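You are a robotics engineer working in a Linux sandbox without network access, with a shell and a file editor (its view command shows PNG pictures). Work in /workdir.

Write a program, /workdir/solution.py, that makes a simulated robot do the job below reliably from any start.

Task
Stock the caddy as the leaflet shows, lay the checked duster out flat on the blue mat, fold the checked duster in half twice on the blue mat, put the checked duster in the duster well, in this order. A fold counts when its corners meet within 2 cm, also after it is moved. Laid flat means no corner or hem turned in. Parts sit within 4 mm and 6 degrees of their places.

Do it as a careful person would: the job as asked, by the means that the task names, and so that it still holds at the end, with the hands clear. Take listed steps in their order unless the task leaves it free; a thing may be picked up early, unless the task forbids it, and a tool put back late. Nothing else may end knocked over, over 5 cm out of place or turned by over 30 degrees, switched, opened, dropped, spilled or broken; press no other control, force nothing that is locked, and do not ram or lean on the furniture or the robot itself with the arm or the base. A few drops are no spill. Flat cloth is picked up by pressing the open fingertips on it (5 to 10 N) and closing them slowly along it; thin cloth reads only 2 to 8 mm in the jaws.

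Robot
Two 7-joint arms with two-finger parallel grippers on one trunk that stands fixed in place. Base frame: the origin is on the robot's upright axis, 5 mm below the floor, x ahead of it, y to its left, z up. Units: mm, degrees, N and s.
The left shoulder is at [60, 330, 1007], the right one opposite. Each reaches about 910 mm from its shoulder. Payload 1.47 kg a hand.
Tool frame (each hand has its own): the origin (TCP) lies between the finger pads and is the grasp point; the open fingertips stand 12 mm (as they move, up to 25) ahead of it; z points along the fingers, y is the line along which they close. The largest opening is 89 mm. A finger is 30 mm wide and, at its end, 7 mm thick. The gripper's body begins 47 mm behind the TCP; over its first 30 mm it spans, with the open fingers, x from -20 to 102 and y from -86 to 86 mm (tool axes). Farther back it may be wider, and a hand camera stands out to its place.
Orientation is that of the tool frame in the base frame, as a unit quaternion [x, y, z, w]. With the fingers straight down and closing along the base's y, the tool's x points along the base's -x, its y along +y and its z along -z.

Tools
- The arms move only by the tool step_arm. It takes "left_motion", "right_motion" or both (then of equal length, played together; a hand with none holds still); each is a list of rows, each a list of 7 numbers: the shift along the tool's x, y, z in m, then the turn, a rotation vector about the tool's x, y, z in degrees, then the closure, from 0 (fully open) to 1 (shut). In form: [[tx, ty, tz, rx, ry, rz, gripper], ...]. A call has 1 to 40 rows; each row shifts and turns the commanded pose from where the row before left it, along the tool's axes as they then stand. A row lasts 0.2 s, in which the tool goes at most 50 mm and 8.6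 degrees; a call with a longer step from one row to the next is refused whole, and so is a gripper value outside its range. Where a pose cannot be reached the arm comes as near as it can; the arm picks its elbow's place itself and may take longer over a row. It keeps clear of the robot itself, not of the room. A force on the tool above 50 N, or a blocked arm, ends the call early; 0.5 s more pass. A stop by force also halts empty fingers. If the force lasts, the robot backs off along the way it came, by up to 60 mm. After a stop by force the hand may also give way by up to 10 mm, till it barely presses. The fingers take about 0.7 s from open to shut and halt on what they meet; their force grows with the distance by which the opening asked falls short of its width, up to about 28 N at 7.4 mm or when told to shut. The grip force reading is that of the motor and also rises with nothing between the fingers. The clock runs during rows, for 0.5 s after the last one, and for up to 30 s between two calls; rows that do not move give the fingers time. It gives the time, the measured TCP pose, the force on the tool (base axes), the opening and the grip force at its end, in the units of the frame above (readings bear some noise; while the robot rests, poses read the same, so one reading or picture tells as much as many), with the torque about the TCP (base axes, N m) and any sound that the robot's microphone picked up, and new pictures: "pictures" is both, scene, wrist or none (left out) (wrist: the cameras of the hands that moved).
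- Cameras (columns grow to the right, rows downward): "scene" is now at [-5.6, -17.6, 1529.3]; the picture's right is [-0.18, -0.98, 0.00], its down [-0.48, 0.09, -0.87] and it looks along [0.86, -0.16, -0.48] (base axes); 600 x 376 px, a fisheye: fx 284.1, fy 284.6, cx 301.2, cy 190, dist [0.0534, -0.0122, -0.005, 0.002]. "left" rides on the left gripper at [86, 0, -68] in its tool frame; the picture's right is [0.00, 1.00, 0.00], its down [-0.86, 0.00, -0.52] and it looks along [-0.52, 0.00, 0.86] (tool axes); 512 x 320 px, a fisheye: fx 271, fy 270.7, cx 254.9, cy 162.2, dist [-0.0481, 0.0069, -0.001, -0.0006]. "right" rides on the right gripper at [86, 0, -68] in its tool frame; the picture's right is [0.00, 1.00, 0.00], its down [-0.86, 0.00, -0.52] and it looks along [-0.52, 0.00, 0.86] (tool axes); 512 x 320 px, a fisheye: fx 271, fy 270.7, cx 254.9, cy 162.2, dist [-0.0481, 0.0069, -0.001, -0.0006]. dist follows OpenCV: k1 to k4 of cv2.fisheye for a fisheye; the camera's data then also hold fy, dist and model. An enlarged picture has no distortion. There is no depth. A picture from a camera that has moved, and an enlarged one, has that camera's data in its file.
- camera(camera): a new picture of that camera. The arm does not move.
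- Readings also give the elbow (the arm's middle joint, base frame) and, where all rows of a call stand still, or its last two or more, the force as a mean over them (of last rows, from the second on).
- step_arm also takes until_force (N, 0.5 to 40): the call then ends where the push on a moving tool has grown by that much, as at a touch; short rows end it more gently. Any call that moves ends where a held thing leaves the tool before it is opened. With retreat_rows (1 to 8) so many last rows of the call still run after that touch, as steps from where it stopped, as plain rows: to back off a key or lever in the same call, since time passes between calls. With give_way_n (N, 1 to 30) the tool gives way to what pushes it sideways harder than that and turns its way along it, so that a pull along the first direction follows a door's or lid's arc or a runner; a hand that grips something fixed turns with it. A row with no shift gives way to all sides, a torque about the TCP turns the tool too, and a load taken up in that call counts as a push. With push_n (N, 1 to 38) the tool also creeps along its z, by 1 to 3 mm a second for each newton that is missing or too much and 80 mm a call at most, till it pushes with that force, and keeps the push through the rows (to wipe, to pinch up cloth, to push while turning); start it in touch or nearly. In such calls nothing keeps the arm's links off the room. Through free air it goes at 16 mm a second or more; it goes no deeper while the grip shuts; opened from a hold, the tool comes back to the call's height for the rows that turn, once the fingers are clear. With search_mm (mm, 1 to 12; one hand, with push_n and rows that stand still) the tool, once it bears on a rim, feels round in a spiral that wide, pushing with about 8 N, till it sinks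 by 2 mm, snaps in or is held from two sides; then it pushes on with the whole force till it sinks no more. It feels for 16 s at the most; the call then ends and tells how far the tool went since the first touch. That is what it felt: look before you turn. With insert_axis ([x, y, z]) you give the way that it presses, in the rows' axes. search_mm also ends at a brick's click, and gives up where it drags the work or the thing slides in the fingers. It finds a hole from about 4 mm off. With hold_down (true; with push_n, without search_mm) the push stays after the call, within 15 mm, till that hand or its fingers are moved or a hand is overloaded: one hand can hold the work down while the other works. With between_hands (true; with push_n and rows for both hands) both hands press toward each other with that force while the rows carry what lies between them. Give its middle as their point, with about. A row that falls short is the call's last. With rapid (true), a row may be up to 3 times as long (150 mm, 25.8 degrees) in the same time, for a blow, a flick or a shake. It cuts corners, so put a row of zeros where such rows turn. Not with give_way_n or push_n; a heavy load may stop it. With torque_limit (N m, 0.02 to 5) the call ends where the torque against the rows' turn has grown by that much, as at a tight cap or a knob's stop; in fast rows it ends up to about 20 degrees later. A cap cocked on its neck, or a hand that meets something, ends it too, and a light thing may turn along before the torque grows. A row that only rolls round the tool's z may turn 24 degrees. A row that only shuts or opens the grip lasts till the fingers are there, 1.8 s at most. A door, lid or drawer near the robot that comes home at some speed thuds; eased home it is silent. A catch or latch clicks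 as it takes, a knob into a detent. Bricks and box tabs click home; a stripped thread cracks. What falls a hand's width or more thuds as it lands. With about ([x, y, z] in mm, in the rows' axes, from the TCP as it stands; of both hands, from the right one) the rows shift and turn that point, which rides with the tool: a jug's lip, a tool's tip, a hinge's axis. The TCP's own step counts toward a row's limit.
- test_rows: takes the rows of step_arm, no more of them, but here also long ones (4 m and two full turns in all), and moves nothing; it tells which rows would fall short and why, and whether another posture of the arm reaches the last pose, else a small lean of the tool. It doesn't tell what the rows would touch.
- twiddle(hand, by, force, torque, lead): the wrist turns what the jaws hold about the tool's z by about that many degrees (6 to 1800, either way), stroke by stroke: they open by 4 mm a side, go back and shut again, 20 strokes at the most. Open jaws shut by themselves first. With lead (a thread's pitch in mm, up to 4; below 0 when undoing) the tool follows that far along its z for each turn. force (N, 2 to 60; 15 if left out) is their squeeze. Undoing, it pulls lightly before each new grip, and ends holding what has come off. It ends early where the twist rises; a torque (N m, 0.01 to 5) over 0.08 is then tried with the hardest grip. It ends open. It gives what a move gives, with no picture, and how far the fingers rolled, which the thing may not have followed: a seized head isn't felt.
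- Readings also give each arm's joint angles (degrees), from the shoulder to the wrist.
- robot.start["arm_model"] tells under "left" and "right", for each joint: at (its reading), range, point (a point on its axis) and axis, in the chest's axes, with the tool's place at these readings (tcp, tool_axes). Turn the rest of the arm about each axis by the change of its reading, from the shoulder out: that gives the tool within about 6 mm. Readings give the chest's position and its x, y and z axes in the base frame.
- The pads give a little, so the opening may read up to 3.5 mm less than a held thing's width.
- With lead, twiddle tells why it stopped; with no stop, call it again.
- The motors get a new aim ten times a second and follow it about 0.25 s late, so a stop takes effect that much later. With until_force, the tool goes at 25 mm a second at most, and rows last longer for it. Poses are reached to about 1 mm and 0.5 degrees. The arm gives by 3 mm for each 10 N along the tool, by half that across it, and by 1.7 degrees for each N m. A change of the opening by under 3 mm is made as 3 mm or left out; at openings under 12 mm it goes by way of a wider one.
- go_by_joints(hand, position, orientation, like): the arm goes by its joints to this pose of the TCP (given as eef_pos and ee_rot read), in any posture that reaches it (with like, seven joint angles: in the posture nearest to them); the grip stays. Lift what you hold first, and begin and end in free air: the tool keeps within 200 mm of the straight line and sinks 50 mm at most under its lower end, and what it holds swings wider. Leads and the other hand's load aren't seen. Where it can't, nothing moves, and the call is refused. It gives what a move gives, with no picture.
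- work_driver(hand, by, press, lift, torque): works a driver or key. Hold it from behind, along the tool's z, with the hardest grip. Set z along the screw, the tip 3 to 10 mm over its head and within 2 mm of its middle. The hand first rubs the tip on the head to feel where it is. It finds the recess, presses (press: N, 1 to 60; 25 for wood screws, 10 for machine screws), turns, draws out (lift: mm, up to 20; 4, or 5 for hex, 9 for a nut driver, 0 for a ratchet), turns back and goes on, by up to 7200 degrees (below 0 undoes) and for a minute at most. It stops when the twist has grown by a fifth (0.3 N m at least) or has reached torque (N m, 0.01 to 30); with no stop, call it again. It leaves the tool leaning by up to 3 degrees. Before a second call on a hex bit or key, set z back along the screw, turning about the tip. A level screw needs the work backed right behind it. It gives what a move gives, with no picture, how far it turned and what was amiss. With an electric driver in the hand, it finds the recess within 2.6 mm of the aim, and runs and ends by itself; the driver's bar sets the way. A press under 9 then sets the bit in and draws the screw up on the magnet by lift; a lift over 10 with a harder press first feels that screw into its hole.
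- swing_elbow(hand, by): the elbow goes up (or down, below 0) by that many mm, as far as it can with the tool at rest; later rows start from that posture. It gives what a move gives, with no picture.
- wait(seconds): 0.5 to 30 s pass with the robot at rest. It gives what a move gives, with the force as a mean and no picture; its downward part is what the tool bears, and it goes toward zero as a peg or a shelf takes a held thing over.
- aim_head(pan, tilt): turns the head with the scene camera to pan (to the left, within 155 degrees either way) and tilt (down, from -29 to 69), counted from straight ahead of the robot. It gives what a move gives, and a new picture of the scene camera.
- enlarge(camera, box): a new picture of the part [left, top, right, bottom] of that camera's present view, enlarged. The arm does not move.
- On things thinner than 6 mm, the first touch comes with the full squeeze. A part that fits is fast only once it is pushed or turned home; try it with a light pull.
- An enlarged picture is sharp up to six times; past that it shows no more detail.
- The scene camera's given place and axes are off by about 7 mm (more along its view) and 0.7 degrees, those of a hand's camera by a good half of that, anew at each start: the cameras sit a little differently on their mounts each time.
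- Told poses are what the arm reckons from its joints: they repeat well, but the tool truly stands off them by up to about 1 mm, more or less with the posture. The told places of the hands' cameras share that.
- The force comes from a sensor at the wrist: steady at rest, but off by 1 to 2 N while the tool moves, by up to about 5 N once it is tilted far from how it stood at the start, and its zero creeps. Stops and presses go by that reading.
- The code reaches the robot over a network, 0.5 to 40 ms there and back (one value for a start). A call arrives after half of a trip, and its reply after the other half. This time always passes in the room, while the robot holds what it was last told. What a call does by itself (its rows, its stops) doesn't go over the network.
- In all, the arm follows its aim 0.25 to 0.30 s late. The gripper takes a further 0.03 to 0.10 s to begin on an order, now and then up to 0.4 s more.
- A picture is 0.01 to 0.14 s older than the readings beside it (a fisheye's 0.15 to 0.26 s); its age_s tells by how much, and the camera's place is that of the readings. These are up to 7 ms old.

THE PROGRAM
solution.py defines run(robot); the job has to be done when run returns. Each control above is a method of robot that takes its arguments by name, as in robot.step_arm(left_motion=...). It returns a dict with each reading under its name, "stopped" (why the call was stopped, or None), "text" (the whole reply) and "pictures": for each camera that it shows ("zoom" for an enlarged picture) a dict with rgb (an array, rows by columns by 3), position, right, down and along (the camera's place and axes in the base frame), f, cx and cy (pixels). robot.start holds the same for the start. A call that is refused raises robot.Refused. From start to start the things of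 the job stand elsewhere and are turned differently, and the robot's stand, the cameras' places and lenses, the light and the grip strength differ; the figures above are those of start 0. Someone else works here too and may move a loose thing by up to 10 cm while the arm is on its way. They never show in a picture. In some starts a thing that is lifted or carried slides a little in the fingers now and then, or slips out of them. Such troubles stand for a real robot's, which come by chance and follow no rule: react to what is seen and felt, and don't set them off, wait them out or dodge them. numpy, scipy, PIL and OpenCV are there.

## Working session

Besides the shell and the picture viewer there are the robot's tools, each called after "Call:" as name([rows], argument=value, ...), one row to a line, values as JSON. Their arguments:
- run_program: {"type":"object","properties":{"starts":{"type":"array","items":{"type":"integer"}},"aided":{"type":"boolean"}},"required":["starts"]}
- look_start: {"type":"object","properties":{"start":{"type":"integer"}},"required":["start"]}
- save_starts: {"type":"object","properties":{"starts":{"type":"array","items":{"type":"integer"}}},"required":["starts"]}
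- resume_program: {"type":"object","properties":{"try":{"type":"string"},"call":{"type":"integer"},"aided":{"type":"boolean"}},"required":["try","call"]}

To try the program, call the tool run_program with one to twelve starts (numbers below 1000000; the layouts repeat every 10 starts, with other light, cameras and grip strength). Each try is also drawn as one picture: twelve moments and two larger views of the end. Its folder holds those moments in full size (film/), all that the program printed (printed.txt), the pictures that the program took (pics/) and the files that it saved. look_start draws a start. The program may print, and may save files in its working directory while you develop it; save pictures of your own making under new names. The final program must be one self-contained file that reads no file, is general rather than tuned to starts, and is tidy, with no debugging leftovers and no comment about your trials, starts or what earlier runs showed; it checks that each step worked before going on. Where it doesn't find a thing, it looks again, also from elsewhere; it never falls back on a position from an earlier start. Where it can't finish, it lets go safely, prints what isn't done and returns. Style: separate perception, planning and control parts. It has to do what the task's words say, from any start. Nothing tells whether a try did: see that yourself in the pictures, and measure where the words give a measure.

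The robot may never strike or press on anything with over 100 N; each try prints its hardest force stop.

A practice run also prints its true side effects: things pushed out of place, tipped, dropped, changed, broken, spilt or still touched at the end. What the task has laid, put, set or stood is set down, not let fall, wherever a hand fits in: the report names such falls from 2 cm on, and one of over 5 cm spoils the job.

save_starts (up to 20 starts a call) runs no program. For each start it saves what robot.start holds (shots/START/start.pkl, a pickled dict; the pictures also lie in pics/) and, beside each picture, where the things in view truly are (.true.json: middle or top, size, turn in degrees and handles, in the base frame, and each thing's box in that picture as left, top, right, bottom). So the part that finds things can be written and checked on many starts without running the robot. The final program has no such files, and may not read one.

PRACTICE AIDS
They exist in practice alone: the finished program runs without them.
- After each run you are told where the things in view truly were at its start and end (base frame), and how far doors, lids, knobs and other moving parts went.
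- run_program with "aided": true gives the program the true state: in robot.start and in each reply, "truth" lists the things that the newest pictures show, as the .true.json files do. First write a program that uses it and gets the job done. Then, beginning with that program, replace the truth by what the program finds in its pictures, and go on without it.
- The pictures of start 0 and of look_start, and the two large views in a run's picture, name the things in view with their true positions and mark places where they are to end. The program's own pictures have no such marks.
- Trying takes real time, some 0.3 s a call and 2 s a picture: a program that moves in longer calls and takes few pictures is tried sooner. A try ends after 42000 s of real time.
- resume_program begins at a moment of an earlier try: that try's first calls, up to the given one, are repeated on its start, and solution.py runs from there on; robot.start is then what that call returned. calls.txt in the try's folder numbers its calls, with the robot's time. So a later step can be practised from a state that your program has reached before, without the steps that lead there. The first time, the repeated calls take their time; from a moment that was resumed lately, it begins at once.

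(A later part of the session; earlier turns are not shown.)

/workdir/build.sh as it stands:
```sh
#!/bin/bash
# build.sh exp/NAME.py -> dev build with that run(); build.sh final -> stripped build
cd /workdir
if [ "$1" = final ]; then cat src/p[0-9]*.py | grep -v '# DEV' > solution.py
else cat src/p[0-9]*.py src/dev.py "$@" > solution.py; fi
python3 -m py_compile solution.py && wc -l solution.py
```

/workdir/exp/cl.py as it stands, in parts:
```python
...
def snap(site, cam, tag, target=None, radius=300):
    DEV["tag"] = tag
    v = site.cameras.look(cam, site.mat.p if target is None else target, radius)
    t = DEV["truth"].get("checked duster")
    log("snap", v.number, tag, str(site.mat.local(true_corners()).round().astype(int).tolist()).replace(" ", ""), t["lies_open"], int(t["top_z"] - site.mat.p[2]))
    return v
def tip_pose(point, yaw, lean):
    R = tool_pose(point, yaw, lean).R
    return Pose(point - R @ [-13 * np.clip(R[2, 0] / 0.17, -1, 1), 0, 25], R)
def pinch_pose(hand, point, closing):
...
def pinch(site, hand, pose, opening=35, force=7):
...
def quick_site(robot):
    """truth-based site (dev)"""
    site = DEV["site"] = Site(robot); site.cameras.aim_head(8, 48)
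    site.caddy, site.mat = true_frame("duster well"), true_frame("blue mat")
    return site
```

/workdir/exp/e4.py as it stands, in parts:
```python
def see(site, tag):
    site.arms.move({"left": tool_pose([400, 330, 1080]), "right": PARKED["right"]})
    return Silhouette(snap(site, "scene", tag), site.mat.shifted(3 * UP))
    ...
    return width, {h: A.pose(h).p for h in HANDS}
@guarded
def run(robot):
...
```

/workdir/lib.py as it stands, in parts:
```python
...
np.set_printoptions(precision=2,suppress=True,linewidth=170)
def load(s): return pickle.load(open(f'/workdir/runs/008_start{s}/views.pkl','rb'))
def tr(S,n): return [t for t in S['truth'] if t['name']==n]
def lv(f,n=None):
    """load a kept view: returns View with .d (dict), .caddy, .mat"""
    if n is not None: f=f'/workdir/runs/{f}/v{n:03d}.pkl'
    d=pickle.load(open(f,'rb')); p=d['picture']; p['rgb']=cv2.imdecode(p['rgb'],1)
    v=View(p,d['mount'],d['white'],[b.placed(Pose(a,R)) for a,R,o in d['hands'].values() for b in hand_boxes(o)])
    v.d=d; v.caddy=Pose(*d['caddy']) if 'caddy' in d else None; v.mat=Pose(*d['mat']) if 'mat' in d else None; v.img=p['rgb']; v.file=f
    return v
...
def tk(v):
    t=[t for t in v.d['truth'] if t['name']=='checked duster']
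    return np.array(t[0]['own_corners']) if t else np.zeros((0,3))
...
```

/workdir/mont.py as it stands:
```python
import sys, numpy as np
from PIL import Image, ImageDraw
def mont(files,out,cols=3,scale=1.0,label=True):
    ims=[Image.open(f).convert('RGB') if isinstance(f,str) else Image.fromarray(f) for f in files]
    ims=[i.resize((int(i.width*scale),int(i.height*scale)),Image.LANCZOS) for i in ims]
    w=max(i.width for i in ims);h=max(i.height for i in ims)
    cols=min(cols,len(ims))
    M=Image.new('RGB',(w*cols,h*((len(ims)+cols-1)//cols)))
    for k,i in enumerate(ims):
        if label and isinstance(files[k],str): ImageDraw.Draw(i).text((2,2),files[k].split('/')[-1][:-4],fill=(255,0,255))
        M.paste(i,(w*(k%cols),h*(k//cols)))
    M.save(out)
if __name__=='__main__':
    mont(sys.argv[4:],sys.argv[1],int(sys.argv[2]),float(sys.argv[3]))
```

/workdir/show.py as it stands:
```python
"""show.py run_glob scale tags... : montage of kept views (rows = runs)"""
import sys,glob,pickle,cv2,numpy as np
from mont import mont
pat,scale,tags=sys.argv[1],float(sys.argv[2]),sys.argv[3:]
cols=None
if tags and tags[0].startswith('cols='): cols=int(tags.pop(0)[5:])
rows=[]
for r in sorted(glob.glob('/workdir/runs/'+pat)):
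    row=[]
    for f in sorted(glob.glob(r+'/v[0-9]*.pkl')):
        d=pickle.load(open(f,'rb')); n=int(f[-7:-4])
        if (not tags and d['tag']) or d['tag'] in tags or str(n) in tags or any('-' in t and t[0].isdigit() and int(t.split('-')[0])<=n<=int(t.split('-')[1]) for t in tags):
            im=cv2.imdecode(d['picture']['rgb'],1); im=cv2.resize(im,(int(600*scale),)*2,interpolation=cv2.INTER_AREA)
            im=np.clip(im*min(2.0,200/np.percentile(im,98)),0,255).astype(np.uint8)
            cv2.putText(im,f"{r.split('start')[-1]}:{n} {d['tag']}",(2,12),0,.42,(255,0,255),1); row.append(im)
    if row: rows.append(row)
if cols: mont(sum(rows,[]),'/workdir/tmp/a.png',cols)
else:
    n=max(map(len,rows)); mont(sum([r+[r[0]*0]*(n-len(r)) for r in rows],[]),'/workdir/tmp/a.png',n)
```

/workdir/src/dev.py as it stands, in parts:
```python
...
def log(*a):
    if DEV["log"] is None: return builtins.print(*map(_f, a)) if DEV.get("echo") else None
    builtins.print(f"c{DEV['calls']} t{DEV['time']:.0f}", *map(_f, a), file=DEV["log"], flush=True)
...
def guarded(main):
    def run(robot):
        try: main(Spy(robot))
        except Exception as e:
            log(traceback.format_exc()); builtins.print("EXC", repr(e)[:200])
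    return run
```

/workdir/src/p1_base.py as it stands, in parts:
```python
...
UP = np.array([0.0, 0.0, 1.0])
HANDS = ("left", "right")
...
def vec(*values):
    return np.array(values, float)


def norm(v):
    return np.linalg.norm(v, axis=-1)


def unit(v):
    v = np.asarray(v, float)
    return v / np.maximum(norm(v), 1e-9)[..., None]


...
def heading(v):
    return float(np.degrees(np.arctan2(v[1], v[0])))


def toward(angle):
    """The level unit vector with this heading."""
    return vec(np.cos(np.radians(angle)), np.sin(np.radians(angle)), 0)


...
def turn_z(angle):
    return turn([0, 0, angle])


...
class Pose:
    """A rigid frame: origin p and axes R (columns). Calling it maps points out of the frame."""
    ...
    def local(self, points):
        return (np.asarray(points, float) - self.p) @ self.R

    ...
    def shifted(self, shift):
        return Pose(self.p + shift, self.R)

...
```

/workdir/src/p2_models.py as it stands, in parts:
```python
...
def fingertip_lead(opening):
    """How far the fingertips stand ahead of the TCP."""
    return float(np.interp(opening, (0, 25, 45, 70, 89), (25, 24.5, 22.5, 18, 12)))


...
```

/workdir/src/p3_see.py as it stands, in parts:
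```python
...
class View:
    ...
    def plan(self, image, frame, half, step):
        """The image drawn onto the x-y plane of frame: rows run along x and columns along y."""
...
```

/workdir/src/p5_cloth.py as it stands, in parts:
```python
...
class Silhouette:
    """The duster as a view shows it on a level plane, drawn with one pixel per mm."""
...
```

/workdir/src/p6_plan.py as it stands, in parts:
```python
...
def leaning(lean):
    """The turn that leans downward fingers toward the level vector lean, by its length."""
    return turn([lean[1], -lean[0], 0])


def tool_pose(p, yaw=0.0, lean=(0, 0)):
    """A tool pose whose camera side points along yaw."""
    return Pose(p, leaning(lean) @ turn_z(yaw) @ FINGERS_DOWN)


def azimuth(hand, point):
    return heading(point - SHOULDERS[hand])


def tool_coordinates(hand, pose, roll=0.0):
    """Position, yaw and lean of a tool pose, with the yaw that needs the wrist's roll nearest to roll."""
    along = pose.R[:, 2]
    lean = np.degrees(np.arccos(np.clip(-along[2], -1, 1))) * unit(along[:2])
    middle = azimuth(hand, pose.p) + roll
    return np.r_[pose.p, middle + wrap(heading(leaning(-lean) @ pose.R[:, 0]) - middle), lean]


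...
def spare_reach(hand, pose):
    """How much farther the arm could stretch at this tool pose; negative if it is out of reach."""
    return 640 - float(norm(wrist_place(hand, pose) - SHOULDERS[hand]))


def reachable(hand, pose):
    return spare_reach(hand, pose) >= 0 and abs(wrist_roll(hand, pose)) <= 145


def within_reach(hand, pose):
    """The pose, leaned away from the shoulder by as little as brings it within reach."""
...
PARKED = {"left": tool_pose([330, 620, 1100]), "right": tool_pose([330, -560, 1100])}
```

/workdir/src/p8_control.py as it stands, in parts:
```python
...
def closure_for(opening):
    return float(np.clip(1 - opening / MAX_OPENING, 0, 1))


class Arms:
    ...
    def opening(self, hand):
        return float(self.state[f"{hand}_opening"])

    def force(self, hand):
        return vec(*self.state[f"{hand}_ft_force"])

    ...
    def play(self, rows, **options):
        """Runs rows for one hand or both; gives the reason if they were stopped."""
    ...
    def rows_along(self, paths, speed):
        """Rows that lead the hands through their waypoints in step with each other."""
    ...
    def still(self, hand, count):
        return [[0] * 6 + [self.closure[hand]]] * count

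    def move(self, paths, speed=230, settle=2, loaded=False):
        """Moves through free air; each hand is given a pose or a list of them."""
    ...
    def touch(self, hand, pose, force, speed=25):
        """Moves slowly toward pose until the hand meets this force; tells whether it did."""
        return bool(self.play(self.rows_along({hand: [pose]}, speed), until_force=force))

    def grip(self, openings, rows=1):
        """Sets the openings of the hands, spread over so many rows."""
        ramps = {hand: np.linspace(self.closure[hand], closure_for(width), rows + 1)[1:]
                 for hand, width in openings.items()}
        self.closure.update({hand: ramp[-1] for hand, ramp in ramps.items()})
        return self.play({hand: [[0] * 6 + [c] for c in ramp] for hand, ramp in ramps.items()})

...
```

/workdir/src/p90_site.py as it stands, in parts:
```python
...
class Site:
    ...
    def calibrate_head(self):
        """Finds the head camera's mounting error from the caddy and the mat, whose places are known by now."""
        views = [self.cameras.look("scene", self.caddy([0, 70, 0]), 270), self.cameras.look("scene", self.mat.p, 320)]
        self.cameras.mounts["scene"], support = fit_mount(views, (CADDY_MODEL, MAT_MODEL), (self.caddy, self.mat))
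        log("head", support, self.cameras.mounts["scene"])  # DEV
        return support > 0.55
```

View /workdir/tmp/a.png

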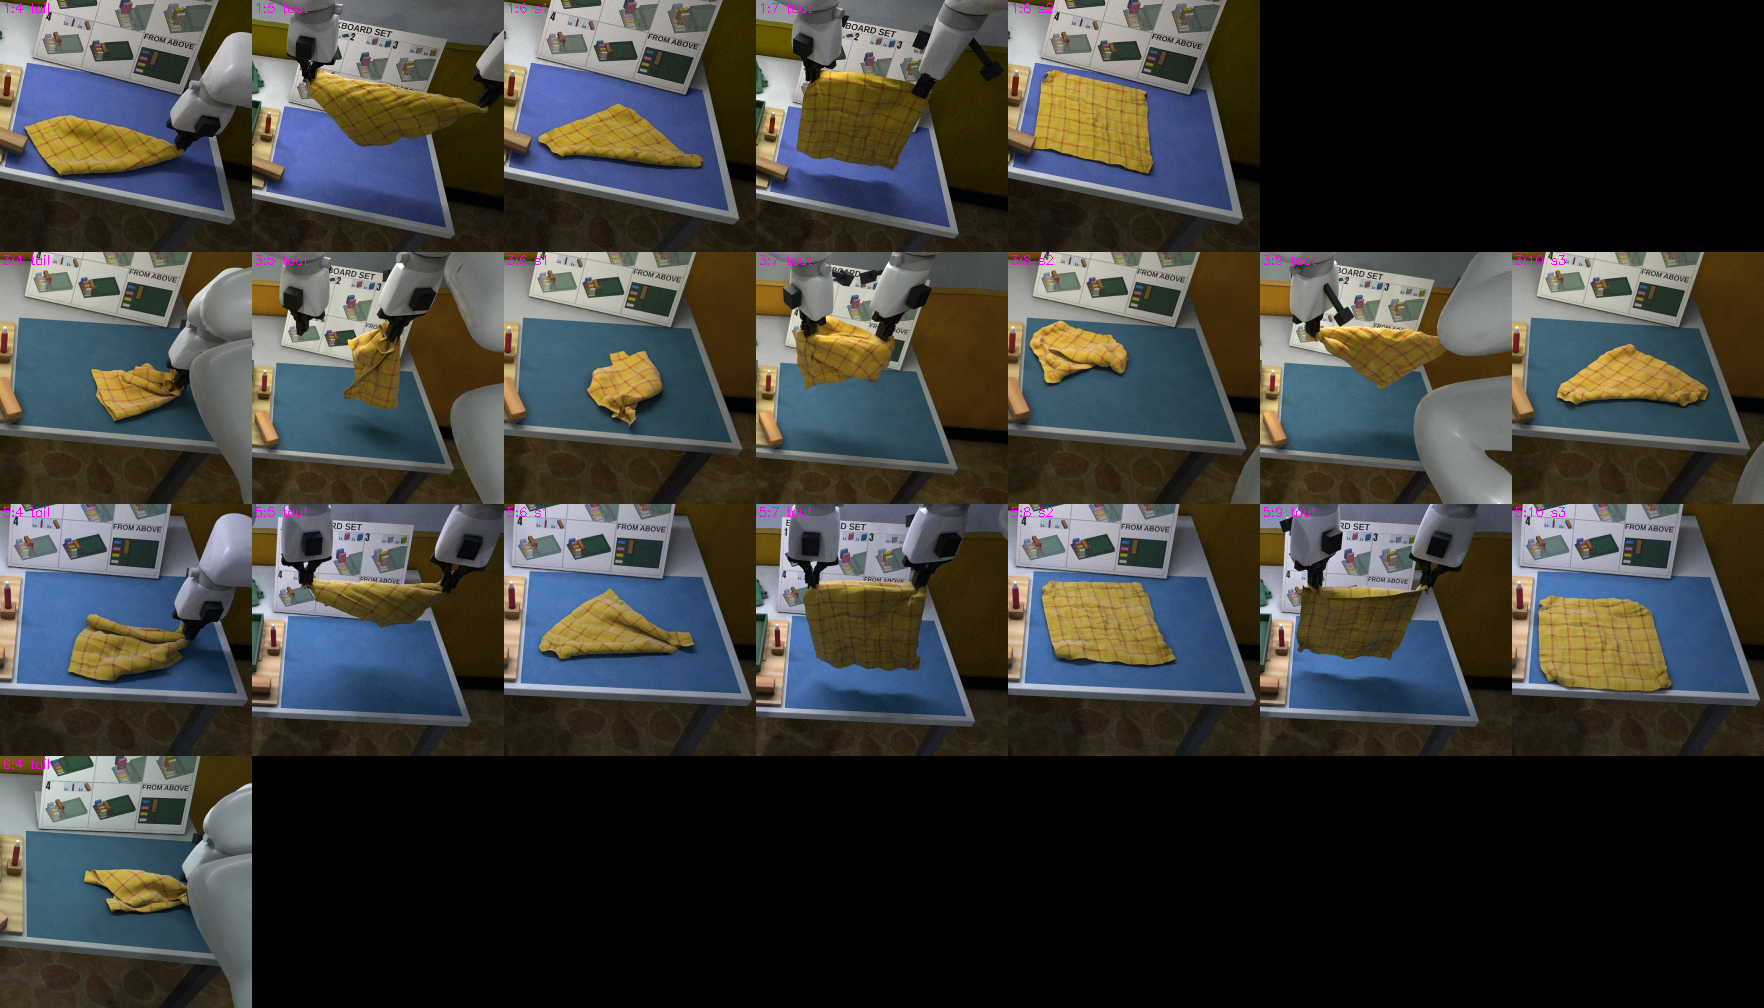

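```bash
cd /workdir
cat > ortho.py <<'EOF'
"""ortho.py scale cols run:n ... : plan views round the cloth"""
import sys; sys.path.insert(0,'/workdir')
from lib import *
sc=float(sys.argv[1]); ims=[]
for a in sys.argv[3:]:
    r,ns=a.split(':')
    for n in ns.split(','):
        for rr in sorted(glob.glob('/workdir/runs/'+r)):
          fs=[f'{rr}/v{int(n):03d}.pkl'] if n.isdigit() else [f for f in sorted(glob.glob(rr+'/v[0-9]*.pkl')) if pickle.load(open(f,'rb'))['tag']==n]
          for f in fs:
            v=lv(f); S=Silhouette(v,v.mat.shifted(2*UP)); o=v.mat.local(S.outline); c=(o.max(0)+o.min(0))/2; h=np.ptp(o,axis=0)[:2]/2+18
            F=v.mat*Pose(c,turn_z(180)); im=v.plan(v.rgb,F,h,1/sc); im=np.clip(im*220/np.percentile(im,99),0,255).astype(np.uint8)
            for i,k in enumerate(tk(v)):
                u=((F.local(k)[:2]+h)*sc)[::-1].astype(int); cv2.circle(im,tuple(map(int,u)),4,(0,255,0),1)
            cv2.putText(im,rr.split('/')[-1].replace('_start',':')+':'+f[-6:-4],(2,12),0,.42,(255,255,255),1); ims.append(im)
mont(ims,'/workdir/tmp/a.png',int(sys.argv[2]))
EOF
python3 ortho.py 1.6 3 013_start1:8 013_start5:8,10
```

```text
(no output)
```

View /workdir/tmp/a.png

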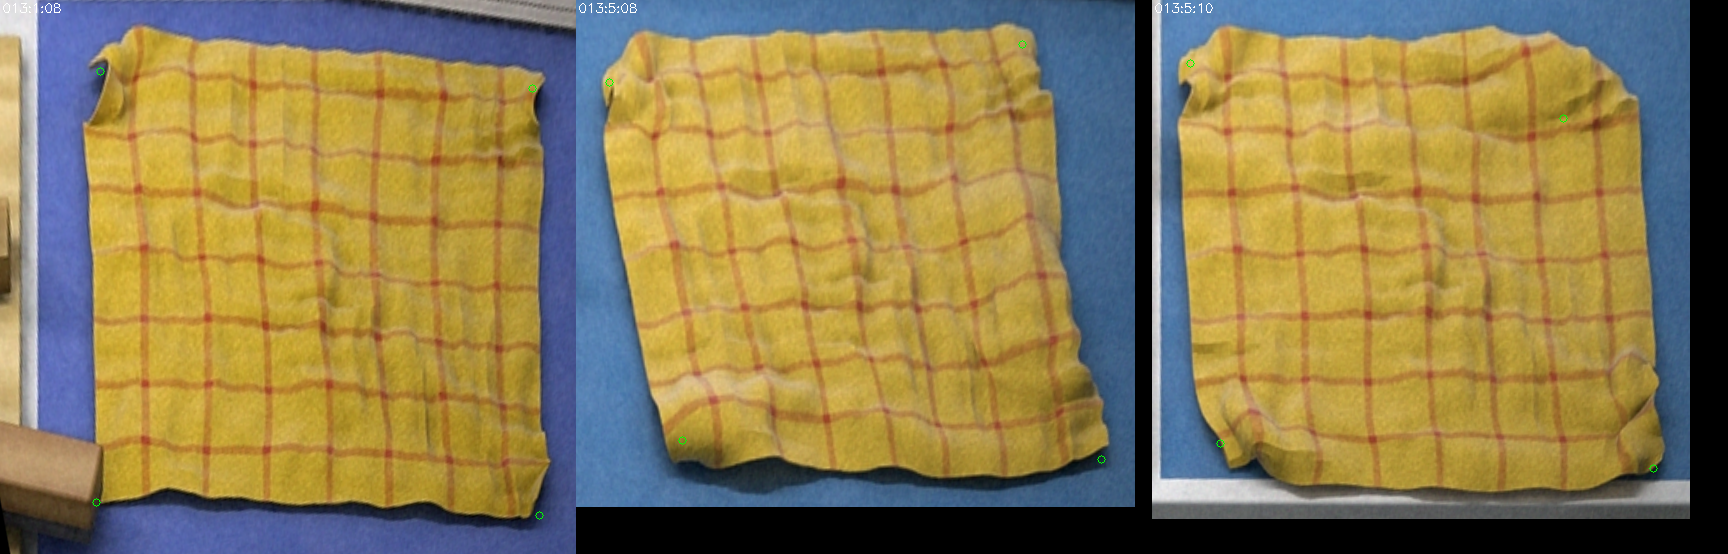

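```bash
cd /workdir && python3 - <<'EOF'
s=open('/workdir/exp/e4.py').read()
open('/workdir/exp/cl2.py','w').write(s[:s.index('@guarded')]+'''
def fit_square(S):
    pts = S.frame.local(S.outline)[:, :2]
    Q = cv2.boxPoints(cv2.minAreaRect(pts.astype(np.float32))).astype(float)
    if cv2.contourArea(Q.astype(np.float32), True) < 0: Q = Q[::-1]
    for it in range(3):
        lines = []
        for a, b in zip(Q, np.roll(Q, -1, 0)):
            u = unit(b - a); t = (pts - a) @ u / norm(b - a); off = (pts - a) @ [-u[1], u[0]]
            sel = pts[(t > .2) & (t < .8) & (abs(off) < 50)]
            vx, vy, x, y = cv2.fitLine(sel.astype(np.float32), cv2.DIST_HUBER, 0, .01, .01).ravel()
            lines.append(np.cross([x, y, 1], [x + vx, y + vy, 1]))
        Q = np.array([np.cross(lines[i - 1], lines[i]) for i in range(4)], float); Q = Q[:, :2] / Q[:, 2:]
    Q = np.roll(Q, -int((Q @ [1, 1]).argmin()), 0)
    return S.frame(np.c_[Q, np.zeros(4)])   # near-right, far-right, far-left, near-left
def iron(site, start, d, force=4, w0=14, w1=80):
    A = site.arms; start = vec(*start[:2], site.mat.p[2])
    opts = [(h, pinch_pose(h, start + d * (w1 - w0) / 2, heading(d))) for h in HANDS]
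    hand, pose = min([(h, p) for h, p in opts if p], key=lambda o: -abs(o[1].R[:, 1] @ d) + o[1].R[2, 2] - 1e-5 * spare_reach(*o))
    s = np.sign(pose.R[:, 1] @ d); pose = pose.shifted(-s * pose.R[:, 1] * (w1 - w0) / 2)
    other = HANDS[hand == "left"]
    A.closure[hand] = closure_for(w0)
    A.move({hand: within_reach(hand, pose.shifted(90 * UP)), other: tool_pose([400, 330 if other == "left" else -500, 1080])})
    A.move({hand: pose.shifted(10 * UP)}, speed=100)
    A.touch(hand, pose.shifted(-8 * UP), 3, speed=12)
    ws = np.linspace(w0, w1, 9); down = -pose.R[2]
    rows = A.still(hand, 3) + [[*(vec(0, s * (b - a) / 2, fingertip_lead(a) - fingertip_lead(b)) / 1000), 0, 0, 0, closure_for(b)] for a, b in zip(ws, ws[1:])]
    A.closure[hand] = closure_for(w1)
    A.play({hand: rows}, push_n=force, insert_axis=down.tolist())
    log("iron", hand, tool_coordinates(hand, pose)[3:].round(), A.force(hand), A.opening(hand))
    A.play(A.rows_along({hand: [within_reach(hand, A.pose(hand).shifted(80 * UP))]}, 150))
''')
EOF
cat > exp/e5.py <<'EOF'
@guarded
def run(robot):
    site = quick_site(robot); A = site.arms; M = site.mat; X, Y = M.R[:, 0], M.R[:, 1]
    A.move(PARKED); site.calibrate_head()
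    S = see(site, "s")
    for k in range(2):
        Q = fit_square(S); log(norm(Q - np.roll(Q, 1, 0)))
        for q in Q:
            d = unit(q - Q.mean(0)); iron(site, q - 75 * d, d)
        S = see(site, "s")
EOF
./build.sh exp/cl.py exp/cl2.py exp/e5.py
```

```text
1272 solution.py
```

Call:
resume_program(try="013_start5", call=61, aided=true)

```text
start 5: the program ran to its end; ended at 252 s after 52 calls; force stops 0; side effects: none; picture: runs/014_start5/film.png
truly, at the start (base frame, mm): chalk carton middle [503.0, 570.0, 793.0], turned -85.0 degrees; chalk carton middle [510.0, 482.0, 793.0], turned -85.0 degrees; chalk carton middle [518.0, 395.0, 793.0], turned -85.0 degrees; chalk carton middle [525.0, 307.0, 793.0], turned -85.0 degrees; board rubber middle [534.0, 188.0, 768.0], turned 5.0 degrees; chalk holder middle [691.0, 150.0, 802.0], turned -85.0 degrees; checked duster middle [763.0, -131.0, 754.0], its own corners [[708.0, -100.0, 740.0], [682.0, -174.0, 755.0], [863.0, -171.0, 740.0], [773.0, -61.0, 740.0]], 29% lying open; blue mat top [700.0, -124.0, 739.0], turned -85.0 degrees; duster well top [698.0, 306.0, 755.0], turned -85.0 degrees; caddy kit board middle [645.0, 373.0, 757.0], turned -85.0 degrees; blackboard caddy middle [693.0, 377.0, 768.0], turned -85.0 degrees
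truly, at the end (base frame, mm): chalk carton middle [503.0, 570.0, 793.0], turned -85.0 degrees; chalk carton middle [510.0, 482.0, 793.0], turned -85.0 degrees; chalk carton middle [518.0, 395.0, 793.0], turned -85.0 degrees; chalk carton middle [525.0, 307.0, 793.0], turned -85.0 degrees; board rubber middle [534.0, 188.0, 768.0], turned 5.0 degrees; chalk holder middle [691.0, 150.0, 802.0], turned -85.0 degrees; checked duster middle [619.0, -101.0, 741.0], its own corners [[488.0, 25.0, 740.0], [495.0, -258.0, 736.0], [769.0, -221.0, 740.0], [750.0, 58.0, 741.0]], 92% lying open; blue mat top [700.0, -124.0, 739.0], turned -85.0 degrees; duster well top [698.0, 306.0, 755.0], turned -85.0 degrees; caddy kit board middle [645.0, 373.0, 757.0], turned -85.0 degrees; blackboard caddy middle [693.0, 377.0, 768.0], turned -85.0 degrees
```

```bash
cd /workdir; for s in runs/014*; do echo == $s; grep -v '^  \|^$' $s/log.txt | cut -c1-160 ; done; python3 ortho.py 1.6 3 '014*:s'
```

```text
== runs/014_start5
c6 t152 head 0.79 [ 5.7  0.2  2.6 -0.7 -0.4  0. ]
c8 t155 snap 3 s [[-168,202,1],[-184,-68,1],[35,-12,3],[70,221,1]] 0.87 22
c8 t155 [287.3 282.8 284.5 276.9]
c12 t165 iron right [-38.   0.   0.] [0.3 1.6 3.5] 79.90
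c17 t176 iron right [52.  3.  4.] [-1.   1.3  3.9] 79.90
c22 t187 iron left [-37.   4.  -3.] [-0.2  0.2  3.4] 80.70
c27 t198 iron left [51.  0.  0.] [ 0.6 -0.1  1.5] 80.50
c30 t202 snap 4 s [[-159,156,1],[-192,-114,1],[65,-71,1],[91,156,1]] 0.89 18
c30 t202 [285.3 292.  280.3 279.9]
c34 t212 iron right [-42.   0.   0.] [0.  1.5 3.2] 80.70
c39 t223 iron right [50.  3.  4.] [-0.5  1.2  3.5] 80.70
c44 t236 iron left [-41.  11. -10.] [-0.4  0.   3.4] 79.90
c49 t247 iron right [48.  0.  0.] [0.5 0.2 2.4] 80.70
c52 t252 snap 5 s [[-198,167,1],[-216,-116,-3],[60,-103,1],[66,177,2]] 0.92 15
```

View /workdir/tmp/a.png

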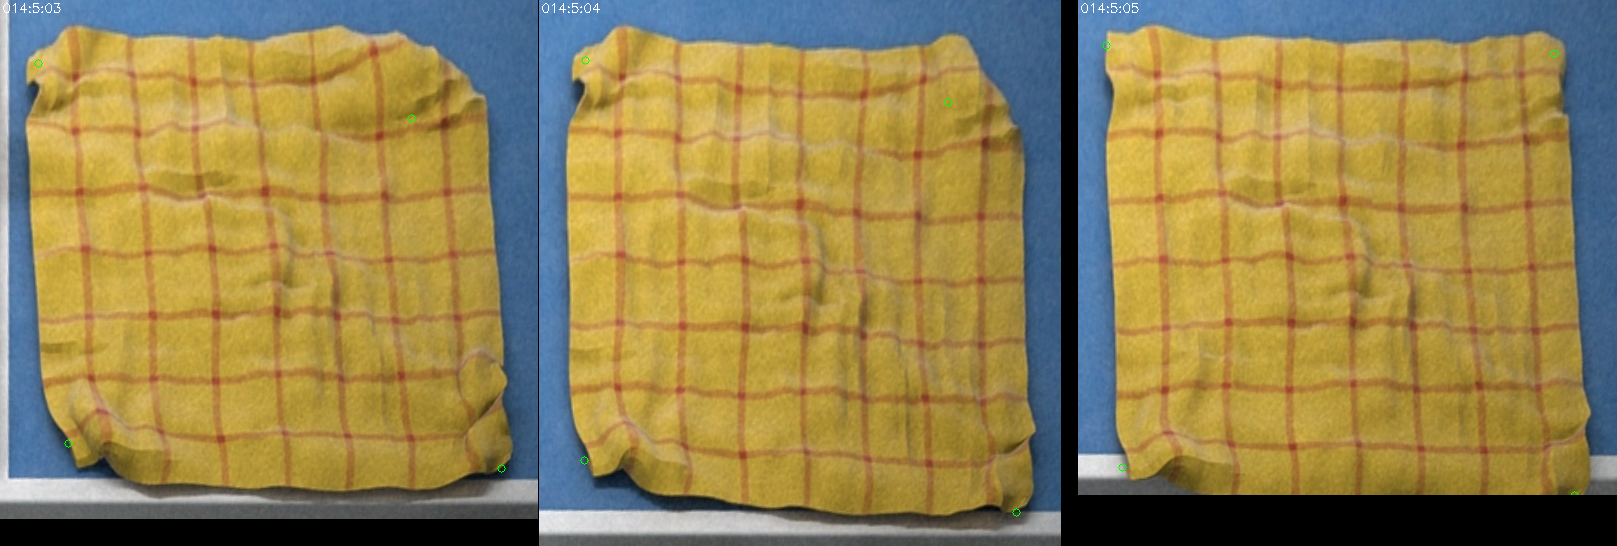

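```bash
cd /workdir && cat > exp/e6.py <<'EOF'
def take_at(site, hand, p, yaw, opening, tilt=None):
    p = vec(*p[:2], site.mat.p[2])
    for t in ([tilt] if tilt is not None else sorted(range(-48, 49, 3), key=abs)):
        pose = tip_pose(p, yaw, t * toward(yaw))
        if reachable(hand, pose): break
    pinch(site, hand, pose, opening)
    snap(site, hand, "held", site.arms.pose(hand)([0, 0, 25]), 70)
    return pose
def tip_at(site, hand, xyz, yaw=0, lean=(0, 0)):
    """shut fingertips at xyz (mat frame), leaned as needed"""
    for a in range(0, 80, 2):
        P = site.mat(xyz); R = leaning(a * toward(azimuth(hand, P))) @ (site.mat * tool_pose(xyz, yaw, lean)).R
        pose = Pose(P - 25 * R[:, 2], R)
        if spare_reach(hand, pose) > 3: break
    return pose
def main(robot):
    site = quick_site(robot); A = site.arms; M = site.mat; X, Y = M.R[:, 0], M.R[:, 1]
    A.move(PARKED); site.calibrate_head()
    S = see(site, "s"); Q = fit_square(S)
    take_at(site, "left", Q[2] - 12 * X - 16 * Y, M.yaw, 32)
    take_at(site, "right", Q[1] - 12 * X + 16 * Y, M.yaw, 32)
    w = norm(Q[2] - Q[1]) - 32; y0 = M.local(Q[2])[1] - 16
    path = ((30, y0, 100), (-100, y0, 270), (-250, 150, 290), (-250, 150, 200), (-150, 150, 90), (60, 150, 25), (100, 150, 8))
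    A.move({h: [tip_at(site, h, (x, y - dy, z)) for x, y, z in path] for h, dy in (("left", 0), ("right", w + 3))}, speed=150, loaded=True)
    snap(site, "scene", "down"); log(A.force("left"), A.force("right"), A.opening("left"), A.opening("right"))
    A.grip({h: 16 for h in HANDS})
    A.move({h: [A.pose(h).shifted(25 * X), within_reach(h, A.pose(h).shifted(100 * UP))] for h in HANDS}, speed=100)
    S = see(site, "s"); Q = fit_square(S); log(M.local(Q))
    take_at(site, "left", Q[3] + 12 * X - 16 * Y, M.yaw, 32)
    take_at(site, "right", Q[0] + 12 * X + 16 * Y, M.yaw, 32)
    L = M.local(Q); paths = {}
    for h, a, b, s in (("left", L[3], L[2], -1), ("right", L[0], L[1], 1)):
        a = a + [12, s * 16, -3]; b = b + [-5, s * 16, -3]
        paths[h] = [tip_at(site, h, a + (b - a) * t + [0, 0, z]) for t, z in ((.15, 55), (.4, 100), (.6, 100), (.85, 55), (1, 10))]
    A.move(paths, speed=110)
    snap(site, "scene", "down")
    for h in HANDS: snap(site, h, "held", A.pose(h)([0, 0, 25]), 70)
    A.grip({h: 16 for h in HANDS})
    A.move({h: [A.pose(h).shifted(25 * X), within_reach(h, A.pose(h).shifted(100 * UP))] for h in HANDS}, speed=100)
    S = see(site, "s")
run = guarded(main)
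EOF
./build.sh exp/cl.py exp/cl2.py exp/e6.py
```

```text
1303 solution.py
```

Call:
resume_program(try="014_start5", call=113, aided=true)

```text
start 5: the program ran to its end; ended at 297 s after 22 calls; force stops 0; side effects: chalk cloth is still touched; picture: runs/015_start5/film.png
truly, at the start (base frame, mm): chalk carton middle [503.0, 570.0, 793.0], turned -85.0 degrees; chalk carton middle [510.0, 482.0, 793.0], turned -85.0 degrees; chalk carton middle [518.0, 395.0, 793.0], turned -85.0 degrees; chalk carton middle [525.0, 307.0, 793.0], turned -85.0 degrees; board rubber middle [534.0, 188.0, 768.0], turned 5.0 degrees; chalk holder middle [691.0, 150.0, 802.0], turned -85.0 degrees; checked duster middle [763.0, -131.0, 754.0], its own corners [[708.0, -100.0, 740.0], [682.0, -174.0, 755.0], [863.0, -171.0, 740.0], [773.0, -61.0, 740.0]], 29% lying open; blue mat top [700.0, -124.0, 739.0], turned -85.0 degrees; duster well top [698.0, 306.0, 755.0], turned -85.0 degrees; caddy kit board middle [645.0, 373.0, 757.0], turned -85.0 degrees; blackboard caddy middle [693.0, 377.0, 768.0], turned -85.0 degrees
truly, at the end (base frame, mm): chalk carton middle [503.0, 570.0, 793.0], turned -85.0 degrees; chalk carton middle [510.0, 482.0, 793.0], turned -85.0 degrees; chalk carton middle [518.0, 395.0, 793.0], turned -85.0 degrees; chalk carton middle [525.0, 307.0, 793.0], turned -85.0 degrees; board rubber middle [534.0, 188.0, 768.0], turned 5.0 degrees; chalk holder middle [691.0, 150.0, 802.0], turned -85.0 degrees; checked duster middle [671.0, -125.0, 741.0], its own corners [[507.0, -16.0, 740.0], [563.0, -295.0, 740.0], [830.0, -209.0, 740.0], [775.0, 42.0, 751.0]], 93% lying open; blue mat top [700.0, -124.0, 739.0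], turned -85.0 degrees; duster well top [698.0, 306.0, 755.0], turned -85.0 degrees; blackboard set leaflet middle [977.0, -27.0, 872.0], turned -90.0 degrees; school t-shirt middle [937.0, 341.0, 774.0], its own corners (two of the hem, then the upper outer ends) [[856.0, 339.0, 741.0], [930.0, 363.0, 740.0], [961.0, 244.0, 740.0], [871.0, 409.0, 742.0]], the middle of its top edge [1033.0, 296.0, 741.0], 17% lying open; blackboard caddy middle [693.0, 377.0, 768.0], turned -85.0 degrees; caddy kit board middle [645.0, 373.0, 757.0], turned -85.0 degrees
EXC Trouble('the left hand fell short of its aim')
```

```bash
cd /workdir; tail -1 runs/014*/calls.txt; for s in runs/015*; do echo == $s; grep -v '^  \|^$' $s/log.txt | cut -c1-160 ; done; python3 show.py '015*' .6 cols=5 held down; cp tmp/a.png tmp/b.png; python3 ortho.py 1.5 3 '015*:s'
```

```text
113 251.8 s enlarge
== runs/015_start5
c6 t255 head 0.73 [ 5.9  0.3  2.6 -0.7 -0.4 -0. ]
c8 t258 snap 3 s [[-198,167,1],[-216,-116,-3],[60,-103,1],[66,177,2]] 0.92 15
c9 t262    off left [750.7  44.6 775.6   5.    9.    0.8] 3.12 0.20 1.98 [28.30 69.50 -12.30 42.50 7.80 60.80 26.40] 
c12 t272 pinch left [5. 9. 1.] 2.04 op 8.10
c13 t272 snap 4 held [[-197,168,1],[-213,-111,0],[67,-94,1],[56,167,23]] 0.92 26
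c17 t287 pinch right [5. 0. 0.] 2.00 op 5.10
c18 t287 snap 5 held [[-192,160,1],[-199,-122,1],[64,-90,5],[56,166,23]] 0.89 26
c20 t295 snap 6 down [[-188,129,1],[-159,-152,1],[120,-106,1],[86,151,16]] 0.93 16
c20 t295 [ 0.6 -3.2 -0.3] [-1.   3.6  0.9] 4.30 5.70
c22 t297    off left [779.7  38.3 870.8   5.   16.6  -6.8] 101.74 2.00 7.36 [22.80 82.10 -7.20 22.20 8.10 60.00 24.70] 
c22 t297 Traceback (most recent call last):
<run_path>.Trouble: the left hand fell short of its aim
```

View /workdir/tmp/b.png

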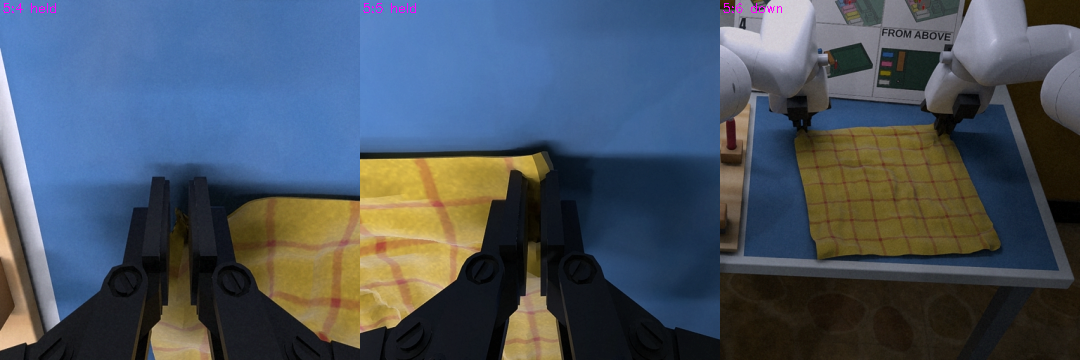

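```bash
cd /workdir && ls && wc -l src/* exp/* && cat build.sh
```

```text
__pycache__
build.sh
exp
lib.py
mont.py
ortho.py
pics
runs
shots
show.py
solution.py
src
start0
tmp
   50 src/dev.py
   85 src/explib.py
  179 src/p1_base.py
  140 src/p2_models.py
  262 src/p3_see.py
  173 src/p4_parts.py
   93 src/p5_cloth.py
   62 src/p6_plan.py
  132 src/p8_control.py
   57 src/p90_site.py
   54 exp/cl.py
   60 exp/cl2.py
    6 exp/e1.py
   27 exp/e2.py
   26 exp/e3.py
   44 exp/e4.py
   10 exp/e5.py
   41 exp/e6.py
 1501 total
#!/bin/bash
# build.sh exp/NAME.py -> dev build with that run(); build.sh final -> stripped build
cd /workdir
if [ "$1" = final ]; then cat src/p[0-9]*.py | grep -v '# DEV' > solution.py
else cat src/p[0-9]*.py src/dev.py "$@" > solution.py; fi
python3 -m py_compile solution.py && wc -l solution.py
```

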